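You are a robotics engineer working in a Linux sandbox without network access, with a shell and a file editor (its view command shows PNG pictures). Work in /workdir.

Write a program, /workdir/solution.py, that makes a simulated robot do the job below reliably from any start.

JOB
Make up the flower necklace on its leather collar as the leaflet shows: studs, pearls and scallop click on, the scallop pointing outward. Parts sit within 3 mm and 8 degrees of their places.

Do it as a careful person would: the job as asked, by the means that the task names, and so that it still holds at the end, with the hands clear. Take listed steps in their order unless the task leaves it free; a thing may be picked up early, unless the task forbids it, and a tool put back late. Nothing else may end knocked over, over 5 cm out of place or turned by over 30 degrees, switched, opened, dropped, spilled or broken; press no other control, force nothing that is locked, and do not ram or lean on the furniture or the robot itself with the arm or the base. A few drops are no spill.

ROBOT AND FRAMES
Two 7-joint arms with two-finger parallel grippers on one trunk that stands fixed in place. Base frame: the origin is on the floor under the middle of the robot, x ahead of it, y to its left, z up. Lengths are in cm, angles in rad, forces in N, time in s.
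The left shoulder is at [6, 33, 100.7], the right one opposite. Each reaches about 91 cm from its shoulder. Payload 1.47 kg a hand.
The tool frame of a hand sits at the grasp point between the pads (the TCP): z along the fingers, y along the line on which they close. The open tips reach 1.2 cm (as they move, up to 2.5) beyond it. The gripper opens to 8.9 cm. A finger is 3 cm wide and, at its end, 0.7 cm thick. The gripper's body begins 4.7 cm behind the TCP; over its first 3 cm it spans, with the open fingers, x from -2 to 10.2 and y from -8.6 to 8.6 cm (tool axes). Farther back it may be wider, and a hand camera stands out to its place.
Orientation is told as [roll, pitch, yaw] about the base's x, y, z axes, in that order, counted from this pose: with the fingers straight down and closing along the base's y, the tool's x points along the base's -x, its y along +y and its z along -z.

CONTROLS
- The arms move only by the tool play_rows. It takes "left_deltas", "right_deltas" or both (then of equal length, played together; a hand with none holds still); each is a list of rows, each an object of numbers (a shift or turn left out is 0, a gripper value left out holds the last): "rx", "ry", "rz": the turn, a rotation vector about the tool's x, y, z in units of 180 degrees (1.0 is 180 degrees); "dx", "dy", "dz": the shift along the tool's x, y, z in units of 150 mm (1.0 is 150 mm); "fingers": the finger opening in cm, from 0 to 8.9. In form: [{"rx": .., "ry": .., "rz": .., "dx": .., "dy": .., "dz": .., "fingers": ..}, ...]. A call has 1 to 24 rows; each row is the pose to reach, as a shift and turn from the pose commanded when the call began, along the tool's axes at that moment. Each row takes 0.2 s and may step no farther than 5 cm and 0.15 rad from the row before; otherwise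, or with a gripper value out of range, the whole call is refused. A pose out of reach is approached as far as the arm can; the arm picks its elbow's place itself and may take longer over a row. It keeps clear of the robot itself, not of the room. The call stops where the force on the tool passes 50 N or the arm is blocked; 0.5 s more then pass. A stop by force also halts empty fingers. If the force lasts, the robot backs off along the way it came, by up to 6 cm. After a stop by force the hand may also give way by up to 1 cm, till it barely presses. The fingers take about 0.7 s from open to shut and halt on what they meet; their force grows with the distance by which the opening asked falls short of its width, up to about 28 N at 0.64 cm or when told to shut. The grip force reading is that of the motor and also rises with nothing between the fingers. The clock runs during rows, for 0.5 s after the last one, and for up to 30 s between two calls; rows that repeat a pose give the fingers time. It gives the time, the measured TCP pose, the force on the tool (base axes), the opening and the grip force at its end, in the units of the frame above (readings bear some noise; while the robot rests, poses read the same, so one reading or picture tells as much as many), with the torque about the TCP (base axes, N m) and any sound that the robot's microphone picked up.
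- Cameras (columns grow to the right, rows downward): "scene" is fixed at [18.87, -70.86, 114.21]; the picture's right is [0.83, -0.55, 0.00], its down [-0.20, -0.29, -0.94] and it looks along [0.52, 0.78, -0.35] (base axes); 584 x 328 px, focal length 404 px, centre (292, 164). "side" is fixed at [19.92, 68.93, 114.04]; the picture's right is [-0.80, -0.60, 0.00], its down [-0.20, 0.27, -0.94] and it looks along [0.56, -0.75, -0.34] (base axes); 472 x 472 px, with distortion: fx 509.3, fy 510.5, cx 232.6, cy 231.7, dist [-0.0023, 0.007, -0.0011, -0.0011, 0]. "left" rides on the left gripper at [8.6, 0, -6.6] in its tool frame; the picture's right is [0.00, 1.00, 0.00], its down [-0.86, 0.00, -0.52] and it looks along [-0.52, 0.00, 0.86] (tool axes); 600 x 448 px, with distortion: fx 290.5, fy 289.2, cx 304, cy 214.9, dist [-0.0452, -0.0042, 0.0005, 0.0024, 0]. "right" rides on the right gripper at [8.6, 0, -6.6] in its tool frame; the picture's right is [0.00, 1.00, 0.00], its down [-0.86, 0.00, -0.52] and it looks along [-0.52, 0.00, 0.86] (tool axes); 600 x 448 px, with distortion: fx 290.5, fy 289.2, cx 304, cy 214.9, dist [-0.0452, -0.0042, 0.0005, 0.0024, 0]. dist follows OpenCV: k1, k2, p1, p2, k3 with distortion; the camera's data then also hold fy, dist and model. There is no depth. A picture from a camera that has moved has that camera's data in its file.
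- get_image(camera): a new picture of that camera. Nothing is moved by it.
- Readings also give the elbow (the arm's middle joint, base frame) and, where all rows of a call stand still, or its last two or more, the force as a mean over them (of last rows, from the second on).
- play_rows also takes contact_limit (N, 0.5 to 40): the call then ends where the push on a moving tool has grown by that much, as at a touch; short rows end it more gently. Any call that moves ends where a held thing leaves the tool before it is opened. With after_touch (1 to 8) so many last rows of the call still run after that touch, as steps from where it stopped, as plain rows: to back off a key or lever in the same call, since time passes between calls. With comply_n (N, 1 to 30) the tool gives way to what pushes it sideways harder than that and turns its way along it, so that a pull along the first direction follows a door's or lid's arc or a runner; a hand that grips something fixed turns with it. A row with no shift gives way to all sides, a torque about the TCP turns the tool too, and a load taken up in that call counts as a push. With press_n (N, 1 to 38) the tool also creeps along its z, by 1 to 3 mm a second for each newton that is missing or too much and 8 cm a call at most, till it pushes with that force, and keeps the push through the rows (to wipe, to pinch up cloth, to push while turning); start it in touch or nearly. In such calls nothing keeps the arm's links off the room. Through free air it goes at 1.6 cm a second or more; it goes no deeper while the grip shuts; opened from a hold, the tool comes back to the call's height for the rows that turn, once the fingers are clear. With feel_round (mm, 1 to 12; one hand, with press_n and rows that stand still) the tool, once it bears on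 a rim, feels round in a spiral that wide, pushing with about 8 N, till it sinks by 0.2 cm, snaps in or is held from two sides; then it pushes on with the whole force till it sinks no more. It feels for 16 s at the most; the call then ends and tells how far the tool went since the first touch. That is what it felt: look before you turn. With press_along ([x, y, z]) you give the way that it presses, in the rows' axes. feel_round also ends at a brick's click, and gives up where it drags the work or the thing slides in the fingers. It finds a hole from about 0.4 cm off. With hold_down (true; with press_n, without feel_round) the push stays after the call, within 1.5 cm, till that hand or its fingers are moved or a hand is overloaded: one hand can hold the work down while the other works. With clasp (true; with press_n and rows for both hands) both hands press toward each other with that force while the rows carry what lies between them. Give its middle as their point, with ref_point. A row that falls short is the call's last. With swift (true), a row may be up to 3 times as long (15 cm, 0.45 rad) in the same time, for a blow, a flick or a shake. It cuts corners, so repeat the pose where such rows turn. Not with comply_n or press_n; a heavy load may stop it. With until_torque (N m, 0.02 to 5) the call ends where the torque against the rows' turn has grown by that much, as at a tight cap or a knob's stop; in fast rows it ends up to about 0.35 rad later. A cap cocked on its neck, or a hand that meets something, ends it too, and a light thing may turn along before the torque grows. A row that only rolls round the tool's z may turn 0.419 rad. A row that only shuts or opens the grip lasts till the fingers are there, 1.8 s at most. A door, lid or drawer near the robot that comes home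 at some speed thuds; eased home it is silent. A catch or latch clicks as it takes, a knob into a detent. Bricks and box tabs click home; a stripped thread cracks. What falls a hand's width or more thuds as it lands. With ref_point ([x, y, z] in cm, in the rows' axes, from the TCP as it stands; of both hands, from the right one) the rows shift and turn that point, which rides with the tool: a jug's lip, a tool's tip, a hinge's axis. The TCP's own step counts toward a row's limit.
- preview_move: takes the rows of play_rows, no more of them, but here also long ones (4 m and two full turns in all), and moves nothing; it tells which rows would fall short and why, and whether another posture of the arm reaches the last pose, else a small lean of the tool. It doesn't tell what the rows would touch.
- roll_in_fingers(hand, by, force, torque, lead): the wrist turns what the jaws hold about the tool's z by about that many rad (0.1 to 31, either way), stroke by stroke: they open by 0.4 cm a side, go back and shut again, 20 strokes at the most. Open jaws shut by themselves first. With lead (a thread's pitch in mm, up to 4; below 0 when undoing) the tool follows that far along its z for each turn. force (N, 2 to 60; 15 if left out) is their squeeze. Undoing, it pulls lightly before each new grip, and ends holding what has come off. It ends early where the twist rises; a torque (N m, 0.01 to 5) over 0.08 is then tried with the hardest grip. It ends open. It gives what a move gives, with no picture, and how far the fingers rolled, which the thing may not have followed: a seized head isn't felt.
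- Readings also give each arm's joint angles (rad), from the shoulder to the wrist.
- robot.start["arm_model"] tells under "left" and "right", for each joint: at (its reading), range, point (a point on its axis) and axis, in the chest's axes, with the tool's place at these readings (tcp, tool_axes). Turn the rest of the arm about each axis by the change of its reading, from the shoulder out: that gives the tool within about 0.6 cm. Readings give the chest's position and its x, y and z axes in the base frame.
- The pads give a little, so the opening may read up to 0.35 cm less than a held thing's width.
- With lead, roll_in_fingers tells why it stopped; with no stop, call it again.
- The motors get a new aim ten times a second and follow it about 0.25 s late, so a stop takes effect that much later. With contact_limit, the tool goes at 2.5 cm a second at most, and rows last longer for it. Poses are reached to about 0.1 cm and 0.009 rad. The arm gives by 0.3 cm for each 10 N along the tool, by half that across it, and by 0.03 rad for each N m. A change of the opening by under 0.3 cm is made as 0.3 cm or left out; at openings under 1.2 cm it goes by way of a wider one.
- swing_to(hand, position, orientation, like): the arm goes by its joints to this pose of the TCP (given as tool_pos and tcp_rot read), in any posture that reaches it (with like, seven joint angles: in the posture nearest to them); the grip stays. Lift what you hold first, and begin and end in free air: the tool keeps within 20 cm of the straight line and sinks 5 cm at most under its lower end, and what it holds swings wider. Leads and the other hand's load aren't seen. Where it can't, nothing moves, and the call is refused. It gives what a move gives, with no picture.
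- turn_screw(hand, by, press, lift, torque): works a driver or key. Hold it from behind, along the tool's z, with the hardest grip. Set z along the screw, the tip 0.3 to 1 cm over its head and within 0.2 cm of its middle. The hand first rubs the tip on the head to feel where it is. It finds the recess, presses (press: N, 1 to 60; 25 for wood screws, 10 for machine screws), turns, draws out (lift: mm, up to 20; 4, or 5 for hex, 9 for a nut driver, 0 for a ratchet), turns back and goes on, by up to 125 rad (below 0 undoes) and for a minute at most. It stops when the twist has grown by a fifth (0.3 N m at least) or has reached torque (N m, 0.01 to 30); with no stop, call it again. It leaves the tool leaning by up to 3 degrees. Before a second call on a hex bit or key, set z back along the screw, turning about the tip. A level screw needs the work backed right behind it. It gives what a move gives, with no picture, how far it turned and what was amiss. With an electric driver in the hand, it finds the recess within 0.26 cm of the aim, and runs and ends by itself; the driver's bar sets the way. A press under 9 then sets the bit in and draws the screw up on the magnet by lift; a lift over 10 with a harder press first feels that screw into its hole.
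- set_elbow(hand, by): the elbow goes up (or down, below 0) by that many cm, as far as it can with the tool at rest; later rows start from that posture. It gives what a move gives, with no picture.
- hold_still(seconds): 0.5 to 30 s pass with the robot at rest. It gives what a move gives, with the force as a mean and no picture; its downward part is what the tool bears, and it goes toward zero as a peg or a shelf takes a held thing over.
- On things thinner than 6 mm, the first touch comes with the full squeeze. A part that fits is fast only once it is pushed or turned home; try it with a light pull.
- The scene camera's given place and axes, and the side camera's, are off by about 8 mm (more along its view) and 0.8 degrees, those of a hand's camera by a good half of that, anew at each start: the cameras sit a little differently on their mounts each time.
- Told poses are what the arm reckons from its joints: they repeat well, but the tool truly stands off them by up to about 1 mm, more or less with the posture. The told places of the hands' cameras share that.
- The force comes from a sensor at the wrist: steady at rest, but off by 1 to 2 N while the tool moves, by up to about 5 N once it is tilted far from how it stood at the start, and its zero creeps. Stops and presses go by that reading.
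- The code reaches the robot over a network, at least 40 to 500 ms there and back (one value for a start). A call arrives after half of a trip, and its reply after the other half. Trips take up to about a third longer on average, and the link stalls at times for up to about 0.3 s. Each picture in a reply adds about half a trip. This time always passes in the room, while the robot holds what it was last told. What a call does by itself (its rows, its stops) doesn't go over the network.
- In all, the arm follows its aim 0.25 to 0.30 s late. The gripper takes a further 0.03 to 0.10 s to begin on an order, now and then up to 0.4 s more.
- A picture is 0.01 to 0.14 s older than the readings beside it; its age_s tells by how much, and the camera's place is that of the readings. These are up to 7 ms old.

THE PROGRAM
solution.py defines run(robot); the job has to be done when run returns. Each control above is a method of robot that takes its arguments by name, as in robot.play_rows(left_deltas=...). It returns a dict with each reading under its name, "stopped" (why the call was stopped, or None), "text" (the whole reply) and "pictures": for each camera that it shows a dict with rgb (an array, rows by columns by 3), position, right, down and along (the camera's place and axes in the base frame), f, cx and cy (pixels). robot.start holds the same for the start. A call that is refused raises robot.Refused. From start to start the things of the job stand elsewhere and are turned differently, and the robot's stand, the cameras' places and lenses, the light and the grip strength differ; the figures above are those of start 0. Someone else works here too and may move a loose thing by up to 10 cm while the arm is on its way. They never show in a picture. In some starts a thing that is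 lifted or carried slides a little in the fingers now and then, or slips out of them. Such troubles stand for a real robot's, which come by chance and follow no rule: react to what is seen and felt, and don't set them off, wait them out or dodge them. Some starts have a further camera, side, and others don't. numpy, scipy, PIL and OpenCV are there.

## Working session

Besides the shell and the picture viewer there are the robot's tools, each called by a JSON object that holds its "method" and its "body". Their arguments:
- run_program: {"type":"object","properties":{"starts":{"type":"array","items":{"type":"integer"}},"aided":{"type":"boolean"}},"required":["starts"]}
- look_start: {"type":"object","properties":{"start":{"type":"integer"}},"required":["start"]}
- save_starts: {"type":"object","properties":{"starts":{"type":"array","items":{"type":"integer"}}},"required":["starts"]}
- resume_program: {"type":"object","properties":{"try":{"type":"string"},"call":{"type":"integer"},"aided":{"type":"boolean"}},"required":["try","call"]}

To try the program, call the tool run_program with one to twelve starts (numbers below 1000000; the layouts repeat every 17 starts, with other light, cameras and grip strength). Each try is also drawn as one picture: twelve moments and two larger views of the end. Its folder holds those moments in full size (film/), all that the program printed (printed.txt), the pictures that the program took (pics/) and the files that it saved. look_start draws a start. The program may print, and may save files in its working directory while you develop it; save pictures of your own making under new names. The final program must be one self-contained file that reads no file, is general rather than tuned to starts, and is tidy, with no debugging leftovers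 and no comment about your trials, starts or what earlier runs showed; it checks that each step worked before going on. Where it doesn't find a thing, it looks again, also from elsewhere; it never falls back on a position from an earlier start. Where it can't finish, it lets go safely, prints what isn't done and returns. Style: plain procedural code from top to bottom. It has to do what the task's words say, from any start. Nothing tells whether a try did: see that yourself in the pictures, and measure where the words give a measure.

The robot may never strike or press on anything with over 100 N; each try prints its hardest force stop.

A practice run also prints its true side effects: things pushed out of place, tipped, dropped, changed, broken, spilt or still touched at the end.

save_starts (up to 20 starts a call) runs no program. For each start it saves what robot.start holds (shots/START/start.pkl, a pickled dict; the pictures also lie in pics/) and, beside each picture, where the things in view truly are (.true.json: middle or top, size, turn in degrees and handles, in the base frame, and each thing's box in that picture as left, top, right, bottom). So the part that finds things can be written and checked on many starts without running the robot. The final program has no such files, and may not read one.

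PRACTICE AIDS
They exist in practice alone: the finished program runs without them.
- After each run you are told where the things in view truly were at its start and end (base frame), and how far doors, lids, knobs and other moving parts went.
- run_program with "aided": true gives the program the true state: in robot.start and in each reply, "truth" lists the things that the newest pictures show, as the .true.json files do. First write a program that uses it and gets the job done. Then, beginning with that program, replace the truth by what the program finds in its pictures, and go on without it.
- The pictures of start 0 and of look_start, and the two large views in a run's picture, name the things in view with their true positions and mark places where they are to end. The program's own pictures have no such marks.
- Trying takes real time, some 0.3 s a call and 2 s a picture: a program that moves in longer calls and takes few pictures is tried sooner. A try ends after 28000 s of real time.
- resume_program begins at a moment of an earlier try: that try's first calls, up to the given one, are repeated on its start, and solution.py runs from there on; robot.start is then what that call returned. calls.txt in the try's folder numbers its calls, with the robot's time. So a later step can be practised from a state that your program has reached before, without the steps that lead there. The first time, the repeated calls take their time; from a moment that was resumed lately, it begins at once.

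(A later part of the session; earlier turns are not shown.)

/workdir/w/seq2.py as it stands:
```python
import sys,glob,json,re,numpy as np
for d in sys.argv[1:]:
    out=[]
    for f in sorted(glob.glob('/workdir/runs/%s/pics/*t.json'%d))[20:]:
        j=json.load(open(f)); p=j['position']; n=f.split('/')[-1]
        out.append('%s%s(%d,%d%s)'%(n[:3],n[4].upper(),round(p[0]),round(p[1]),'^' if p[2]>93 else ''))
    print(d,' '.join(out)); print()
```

```bash
cd /workdir; grep -n "#" solution.py | head -60; grep -nE "open\(|imread|imwrite|truth|pickle|dbg|np\.load|np\.save" solution.py; grep -n "print(" solution.py; sed -n 1,40p solution.py
```

```text
17:# The collar in its own frame (x toward the neck opening): two rows of stitches, and the posts.
27:# What stands up from the board, as (x, y, radius, top): collar, neck ring, neck disc, locating pins, posts.
31:TABLE, TRAY, BOARD = -1.6, -0.75, -0.4  # heights of these surfaces from the collar's top
33:LEATHER = np.array([165.0, 112.0, 70.0])  # the collar's colour in neutral light
39:# The leaflet's steps 2 to 5. Each place is (part, its pose on the collar, height of the post's top).
44:# Spots to look at for parts (ahead of and outward from the collar): first the trays, then all around.
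46:PARKED = np.array([59.0, 44.0, 96.0])  # where the left hand waits; the right one waits opposite
48:# Ways to grip, as (lean, how deep the part lies between the pads, drawback). The last ones are for parts beside a ledge.
52:GAPE = 1.0  # the fingers open this much wider than a part to take it
53:TIP_GAP = 0.1  # the finger tips stay this far above a held part's underside
54:TOUCH_GIVE = 0.14  # by this much the arm reads lower than it is after a light touch
55:LOW_LEAN, BACK_LEAN = 1.15, -0.25  # the hand's farthest leans that keep its body and camera off the table
56:PRESS_POINT = np.array([-0.6, 0.0, 2.47])  # the point of the shut finger tips that presses, in the tool's frame
59:# ------------------------------------------------------------------ geometry
122:# ------------------------------------------------------------------ motion
237:# ------------------------------------------------------------------ pictures
313:# ------------------------------------------------------------------ the collar
418:    for yaw in home[3] + np.arange(-20, 21) * 0.004:  # each pair of a dot and a stitch votes for a shift
501:# ------------------------------------------------------------------ the parts
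526:# A round part in slices from its underside up, each with 1 if it has the part's colour: a stud's band has not.
530:# How a round part can rest, upright first: its tilt, and the way that its top points.
685:            if kind == "scallop":  # its ribs can pass for its sides
696:# ------------------------------------------------------------------ what lies where
756:# ------------------------------------------------------------------ choosing a stance
782:    widest = (0.48 if "flower" in kind else 0.63) - TIP_GAP  # the pads reach 0.25 below the part's widest level
791:    # A flower's headings fall in groups by how the petals meet the pads; two opposite tips hold best.
793:    if tipped:  # each heading is a group of its own; the pads best meet the part's sides or ends
819:# ------------------------------------------------------------------ handling a part
878:    higher = floor + rise + TOUCH_GIVE - position[2] if touched else -0.5  # what the touch says against the pictures
1012:    least = 0.3 if kind == "stud" else 0.5  # a stud's colour is unmistakable, but its rim blurs into a red flower
1055:        way = -UP - 0.26 * toward(bearing(hand, top))  # the outstretched arm gives upward and outward
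1059:            if play(job, hand, rows, **({"contact_limit": limit} if limit < 50 else {})):  # at 50 N any call stops
1066:# ------------------------------------------------------------------ the job
1236:    for _ in range(3):  # the flowers lie loose till the studs are on, so they are checked again together
1251:           "vary": 0.0,  # how far a repeated attempt may stray from the best grasp
1252:           "clicks": 0,  # clicks heard since work on the present place began
1253:           "stray": None,  # the kind of part that may have fallen
1254:           "eye": {hand: np.zeros(6) for hand in SIDE},  # each hand camera's mounting error,
1255:           "gain": {hand: np.ones(3) for hand in SIDE},  # its colour correction,
1256:           "mount": {hand: [] for hand in SIDE},  # and the tool's told pose in it
1257:           "middle": dict.fromkeys(SIDE, 0.0),  # where along the tool's y the fingers centre a part
1258:           "home": {},  # the collar's first pose, as each hand sees it
225:            print(f"The {hand} arm cannot swing aside: {why}")
1265:    print("Not done: " + "; ".join(undone) + "." if undone else "The necklace is made up.")
"""Makes up the flower necklace on its leather collar, in the leaflet's order.

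Lengths are in cm, angles in rad. The pose of a thing is [x, y, z, yaw], with z at its underside
(the collar's: at its top). A hand's stance is a heading and a lean: it leans toward its heading
to reach farther, with its camera on that side, so that the camera looks steeply between the pads.
"""
import cv2
import numpy as np
from scipy.ndimage import gaussian_filter, gaussian_filter1d
from scipy.optimize import least_squares
from scipy.spatial import cKDTree
from scipy.spatial.transform import Rotation

UP = np.array([0.0, 0.0, 1.0])
SIDE = {"left": 1.0, "right": -1.0}

# The collar in its own frame (x toward the neck opening): two rows of stitches, and the posts.
_OUT, _IN = np.linspace(-1, 1, 112), np.linspace(-1.797, 1.797, 70)
OUTER_ROW = np.c_[np.polyval([-0.513, 3.932, -14.342, 24.778, -8.713], _OUT ** 2),
                  _OUT * np.polyval([0.09, -1.475, 8.046, -20.937, 21.845], _OUT ** 2)]
INNER_ROW = np.c_[4.335 - 6.223 * np.cos(_IN), 6.223 * np.sin(_IN)]
STITCHES = np.c_[np.r_[OUTER_ROW, INNER_ROW], np.zeros(182)]
TALL_POSTS = [(1.87, 7.66), (-2.49, 4.955), (-4.3, 0.0), (-2.49, -4.955), (1.87, -7.66)]
PEARL_POSTS = [(5.19, 6.88), (-1.87, 8.54), (-6.745, 3.6), (-6.745, -3.6), (-1.87, -8.54), (5.19, -6.88)]
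SCALLOP_POST = (-8.12, 0.0)
TALL, SHORT = 1.45, 0.55
# What stands up from the board, as (x, y, radius, top): collar, neck ring, neck disc, locating pins, posts.
FIXTURES = ([(0.4, 0.0, 9.4, 0.0), (4.335, 0.0, 6.4, 0.0), (4.335, 0.0, 5.85, 0.4)]
            + [(x, y * side, 0.3, 0.3) for x, y in ((-5.95, 7.6), (2.95, 9.5)) for side in (1, -1)]
            + [(x, y, 0.22, TALL) for x, y in TALL_POSTS] + [(x, y, 0.22, SHORT) for x, y in PEARL_POSTS + [SCALLOP_POST]])
TABLE, TRAY, BOARD = -1.6, -0.75, -0.4  # heights of these surfaces from the collar's top
BOARD_HALF = 13.2
LEATHER = np.array([165.0, 112.0, 70.0])  # the collar's colour in neutral light

RADIUS = {"yellow flower": 1.5, "white flower": 1.7, "red flower": 2.0, "stud": 0.71, "pearl": 0.69, "scallop": 0.7}
HEIGHT = {"yellow flower": 0.9, "white flower": 0.9, "red flower": 0.9, "stud": 1.35, "pearl": 1.3, "scallop": 0.9}
ROUND = ("stud", "pearl")
FLOWERS = ["yellow flower", "white flower", "red flower", "white flower", "yellow flower"]
# The leaflet's steps 2 to 5. Each place is (part, its pose on the collar, height of the post's top).
STEPS = [[(kind, (x, y, 0.0, np.pi / 2), TALL) for kind, (x, y) in zip(FLOWERS, TALL_POSTS)],
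```

```bash
cd /workdir/w; python3 seq2.py 029_start3126 029_start3129 029_start3130 029_start3131 029_start3132 029_start3134 029_start3135 029_start3136 | sed -E 's/[0-9]{3}([LR])/\1/g'; for d in /workdir/runs/029_start*; do cmp $d/solution.py /workdir/solution.py; done; echo same
```

```text
029_start3126 L(77,38^) L(83,39) L(83,39) L(76,-1) L(76,-1) L(70,20^) L(76,20) L(77,20) L(72,-4) L(72,-4) L(74,29^) L(80,31) L(80,31) L(74,-4) L(74,-4) R(76,-27^) R(82,-29) R(82,-29) R(76,-7) R(76,-7) R(67,-44^) R(72,-47) R(71,-47) R(77,-5) R(76,-5) R(69,-3^) R(71,-36^) R(77,-36) R(77,-36) R(79,-8) R(79,-8) R(62,-32^) R(69,-32) R(69,-32) R(75,-6) R(75,-6) L(76,23^) L(82,22) L(82,22) L(79,2) L(79,2) L(65,32^) L(71,32) L(71,32) L(75,0) L(75,0) R(78,-33^) R(84,-33) R(84,-33) R(73,0) R(73,0) L(83,26^) L(86,26) L(86,26) L(78,1) L(78,1) L(71,35^) L(77,35) L(77,35) L(73,11) L(73,11) L(73,11) L(67,26^) L(73,25) L(73,25) L(68,-4) L(68,-4) R(69,-29^) R(75,-29) R(75,-29) R(69,-2) R(69,-2) R(65,-38^) R(71,-39) R(71,-39) R(73,-17) R(73,-17) R(73,-17) R(80,-39^) R(86,-40) R(86,-40) R(80,-5) R(80,-5) R(80,-5) R(74,-41^) R(78,-40) R(78,-40) R(68,-3) R(68,-3) R(69,-3^) R(69,-3^)

029_start3129 L(77,30^) L(82,28) L(83,28) L(77,-1) L(77,-1) L(77,-1) L(61,20^) L(66,16) L(66,17) L(73,-4) L(73,-4) L(69,25^) L(75,23) L(75,23) L(74,-4) L(74,-4) R(76,-26^) R(83,-28) R(83,-28) R(76,-7) R(76,-7) R(68,-44^) R(73,-47) R(73,-46) R(77,-5) R(76,-5) R(69,-3^) R(72,-35^) R(78,-35) R(78,-35) R(80,-9) R(80,-9) R(63,-32^) R(69,-32) R(69,-32) R(75,-5) R(75,-5) R(75,-6) L(63,33^) L(70,33) L(69,33) L(79,2) L(79,2) L(68,19^) L(74,18) L(74,18) L(75,0) L(75,0) R(79,-32^) R(85,-32) R(85,-32) R(73,0) R(73,-1) L(70,32^) L(73,32) L(73,32) L(79,1) L(79,1) L(62,27^) L(68,26) L(68,26) L(73,11) L(73,11) L(73,11) L(75,18^) L(81,16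) L(80,16) L(69,-4) L(69,-4) L(69,-4) R(70,-29^) R(76,-29) R(76,-29) R(69,-2) R(69,-2) R(66,-38^) R(72,-39) R(72,-38) R(73,-17) R(73,-17) R(81,-38^) R(87,-39) R(87,-39) R(80,-4) R(80,-5) R(76,-40^) R(79,-39) R(79,-39) R(68,-3) R(68,-3) R(69,-3^) R(69,-3^)

029_start3130 L(75,34^) L(81,33) L(81,33) L(76,-1) L(76,-1) L(61,21^) L(68,18) L(68,18) L(73,-4) L(73,-4) L(69,28^) L(75,27) L(75,27) L(74,-4) L(74,-4) R(77,-26^) R(82,-24) R(82,-24) R(75,-8) R(75,-8) R(64,-40^) R(70,-39) R(70,-39) R(77,-6) R(77,-6) R(69,-3^) R(71,-33^) R(77,-33) R(77,-33) R(80,-9) R(80,-9) R(63,-28^) R(69,-27) R(69,-27) R(75,-6) R(75,-6) L(69,21^) L(75,20) L(75,20) L(79,2) L(79,2) L(61,34^) L(68,34) L(68,34) L(75,-1) L(75,-1) R(78,-32^) R(84,-32) R(84,-32) R(73,-1) R(73,-1) L(76,21^) L(79,21) L(79,21) L(78,1) L(78,1) L(69,34^) L(75,34) L(75,34) L(73,11) L(73,11) L(61,28^) L(68,27) L(68,27) L(69,-4) L(69,-4) R(64,-34^) R(70,-34) R(70,-34) R(69,-2) R(69,-2) R(78,-39^) R(84,-40) R(85,-40) R(73,-17) R(73,-17) R(70,-27^) R(76,-26) R(76,-26) R(80,-5) R(80,-4) R(73,-39^) R(77,-39) R(77,-39) R(68,-3) R(68,-3) R(69,-3^) R(67,-3^) R(69,-3^) R(69,-3^)

029_start3131 L(83,31^) L(89,30) L(89,30) L(76,-1) L(76,-1) L(69,18^) L(75,15) L(75,15) L(73,-4) L(73,-4) L(76,24^) L(83,24) L(83,24) L(74,-4) L(74,-4) R(78,-28^) R(84,-27) R(84,-27) R(76,-7) R(76,-7) R(61,-36^) R(67,-37) R(67,-37) R(77,-5) R(77,-5) R(69,-3^) R(76,-34^) R(82,-34) R(82,-34) R(80,-9) R(79,-9) R(69,-32^) R(75,-32) R(75,-32) R(75,-6) R(75,-6) L(69,31^) L(75,31) L(75,30) L(79,2) L(79,2) L(79,2) L(76,18^) L(82,16) L(82,17) L(75,-1) L(75,-1) R(64,-24^) R(70,-23) R(70,-24) R(73,0) R(73,0) L(76,31^) L(79,31) L(79,31) L(79,1) L(78,1) L(69,24^) L(75,23) L(75,23) L(73,11) L(73,11) L(83,18^) L(88,18) L(88,18) L(69,-2) L(69,-2) R(63,-30^) R(69,-30) R(69,-30) R(69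,-2) R(69,-2) R(74,-41^) R(80,-41) R(80,-41) R(73,-17) R(73,-17) R(71,-26^) R(77,-25) R(77,-25) R(80,-5) R(80,-5) R(69,-39^) R(73,-40) R(72,-40) R(68,-3) R(68,-3) R(69,-3^) R(69,-3^)

029_start3132 L(75,32^) L(81,31) L(81,31) L(76,-1) L(76,-1) L(60,20^) L(66,16) L(66,16) L(72,-4) L(72,-4) L(68,26^) L(74,24) L(74,25) L(74,-4) L(74,-4) R(73,-25^) R(79,-24) R(79,-24) R(74,-8) R(74,-8) R(58,-36^) R(64,-36) R(64,-36) R(77,-6) R(76,-5) R(69,-3^) R(73,-32^) R(79,-32) R(79,-32) R(79,-9) R(80,-9) R(79,-9) R(66,-31^) R(72,-31) R(72,-31) R(75,-6) R(75,-6) R(75,-6) L(67,19^) L(73,18) L(73,18) L(79,2) L(79,2) L(61,32^) L(67,32) L(67,32) L(75,-1) L(75,-1) L(75,-1) R(60,-24^) R(66,-23) R(66,-23) R(73,0) R(73,0) L(68,32^) L(71,32) L(71,32) L(78,1) L(78,1) L(61,26^) L(67,25) L(67,25) L(73,11) L(73,11) L(73,11) L(74,19^) L(80,17) L(80,18) L(68,-4) L(69,-4) R(59,-30^) R(65,-30) R(65,-30) R(69,-2) R(69,-2) R(72,-38^) R(78,-39) R(78,-39) R(73,-17) R(73,-17) R(67,-25^) R(73,-24) R(73,-24) R(80,-5) R(80,-5) R(66,-37^) R(70,-38) R(70,-38) R(68,-3) R(68,-3) R(68,-3) R(69,-3^) R(69,-3^)

029_start3134 L(72,35^) L(78,35) L(78,35) L(76,0) L(76,0) L(61,20^) L(67,18) L(67,18) L(72,-4) L(72,-4) L(67,27^) L(73,28) L(73,28) L(74,-4) L(74,-4) R(80,-28^) R(85,-28) R(85,-28) R(74,-8) R(74,-8) R(63,-36^) R(69,-37) R(69,-37) R(76,-6) R(76,-6) R(69,-3^) R(72,-32^) R(78,-32) R(78,-32) R(79,-9) R(79,-9) R(67,-24^) R(73,-23) R(73,-23) R(75,-6) R(75,-6) L(67,21^) L(74,20) L(74,20) L(79,2) L(79,2) L(58,33^) L(65,32) L(65,33) L(74,-1) L(74,-1) R(79,-34^) R(85,-34) R(85,-34) R(73,-1) R(73,-1) L(74,22^) L(78,22) L(77,22) L(78,1) L(78,1) L(65,34^) L(72,34) L(71,34) L(73,11) L(73,11) L(73,11) L(60,26^) L(66,25) L(66,25) L(69,-4) L(69,-4) R(65,-30^) R(71,-30) R(71,-30) R(69,-2) R(69,-2) R(77,-40^) R(83,-41) R(83,-41) R(73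,-17) R(73,-17) R(73,-17) R(74,-26^) R(80,-25) R(80,-25) R(80,-4) R(80,-4) R(71,-39^) R(75,-40) R(75,-40) R(68,-3) R(68,-3) R(69,-3^) R(69,-3^)

029_start3135 L(78,30^) L(83,28) L(83,28) L(77,-1) L(77,-1) L(76,-1) L(62,19^) L(68,15) L(68,15) L(72,-4) L(72,-4) L(70,24^) L(76,23) L(76,22) L(74,-4) L(74,-4) R(77,-27^) R(83,-30) R(83,-30) R(76,-7) R(76,-7) R(67,-43^) R(71,-47) R(71,-47) R(76,-5) R(76,-5) R(69,-3^) R(72,-35^) R(78,-35) R(78,-35) R(80,-9) R(80,-9) R(64,-31^) R(70,-31) R(70,-31) R(75,-6) R(75,-6) L(64,32^) L(70,32) L(70,31) L(79,2) L(79,2) L(69,18^) L(75,16) L(75,16) L(75,-1) L(75,-1) R(79,-33^) R(85,-34) R(85,-34) R(73,-1) R(73,-1) L(71,31^) L(74,31) L(74,31) L(78,1) L(78,1) L(63,25^) L(69,24) L(69,24) L(73,11) L(73,11) L(73,11) L(76,17^) L(82,15) L(82,15) L(69,-4) L(69,-4) R(65,-37^) R(71,-38) R(71,-38) R(69,-2) R(69,-2) R(70,-29^) R(77,-29) R(77,-29) R(73,-17) R(73,-17) R(80,-40^) R(86,-41) R(86,-41) R(80,-5) R(80,-5) R(80,-5) R(75,-41^) R(79,-40) R(79,-40) R(68,-3) R(68,-3) R(69,-3^) R(69,-3^)

029_start3136 L(76,31^) L(82,30) L(82,30) L(77,-1) L(77,-1) L(76,-1) L(62,18^) L(68,16) L(68,15) L(73,-4) L(72,-4) L(69,25^) L(76,24) L(76,24) L(74,-4) L(74,-4) R(75,-26^) R(80,-25) R(80,-25) R(74,-8) R(74,-8) R(60,-38^) R(66,-38) R(65,-38) R(77,-6) R(77,-5) R(77,-5) R(69,-3^) R(74,-33^) R(80,-33) R(80,-33) R(80,-9) R(80,-9) R(67,-32^) R(73,-32) R(73,-32) R(75,-6) R(75,-6) L(62,31^) L(69,31) L(69,31) L(79,2) L(79,2) L(79,2) L(69,18^) L(75,17) L(75,17) L(75,-1) L(75,-1) R(60,-25^) R(67,-25) R(67,-25) R(73,-1) R(73,-1) L(69,31^) L(72,31) L(72,31) L(79,1) L(78,1) L(62,25^) L(68,24) L(68,24) L(73,11) L(73,11) L(73,11) L(76,18^) L(82,17) L(82,17) L(69,-4) L(69,-5) R(60,-32^) R(66,-32) R(66,-32) R(69,-2) R(69,-2) R(74,-39^) R(80,-40) R(80,-40) R(73,-17) R(73,-17) R(68,-26^)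 R(74,-25) R(74,-25) R(80,-5) R(80,-5) R(68,-39^) R(72,-39) R(72,-39) R(68,-3) R(68,-3) R(69,-3^) R(69,-3^)

same
```

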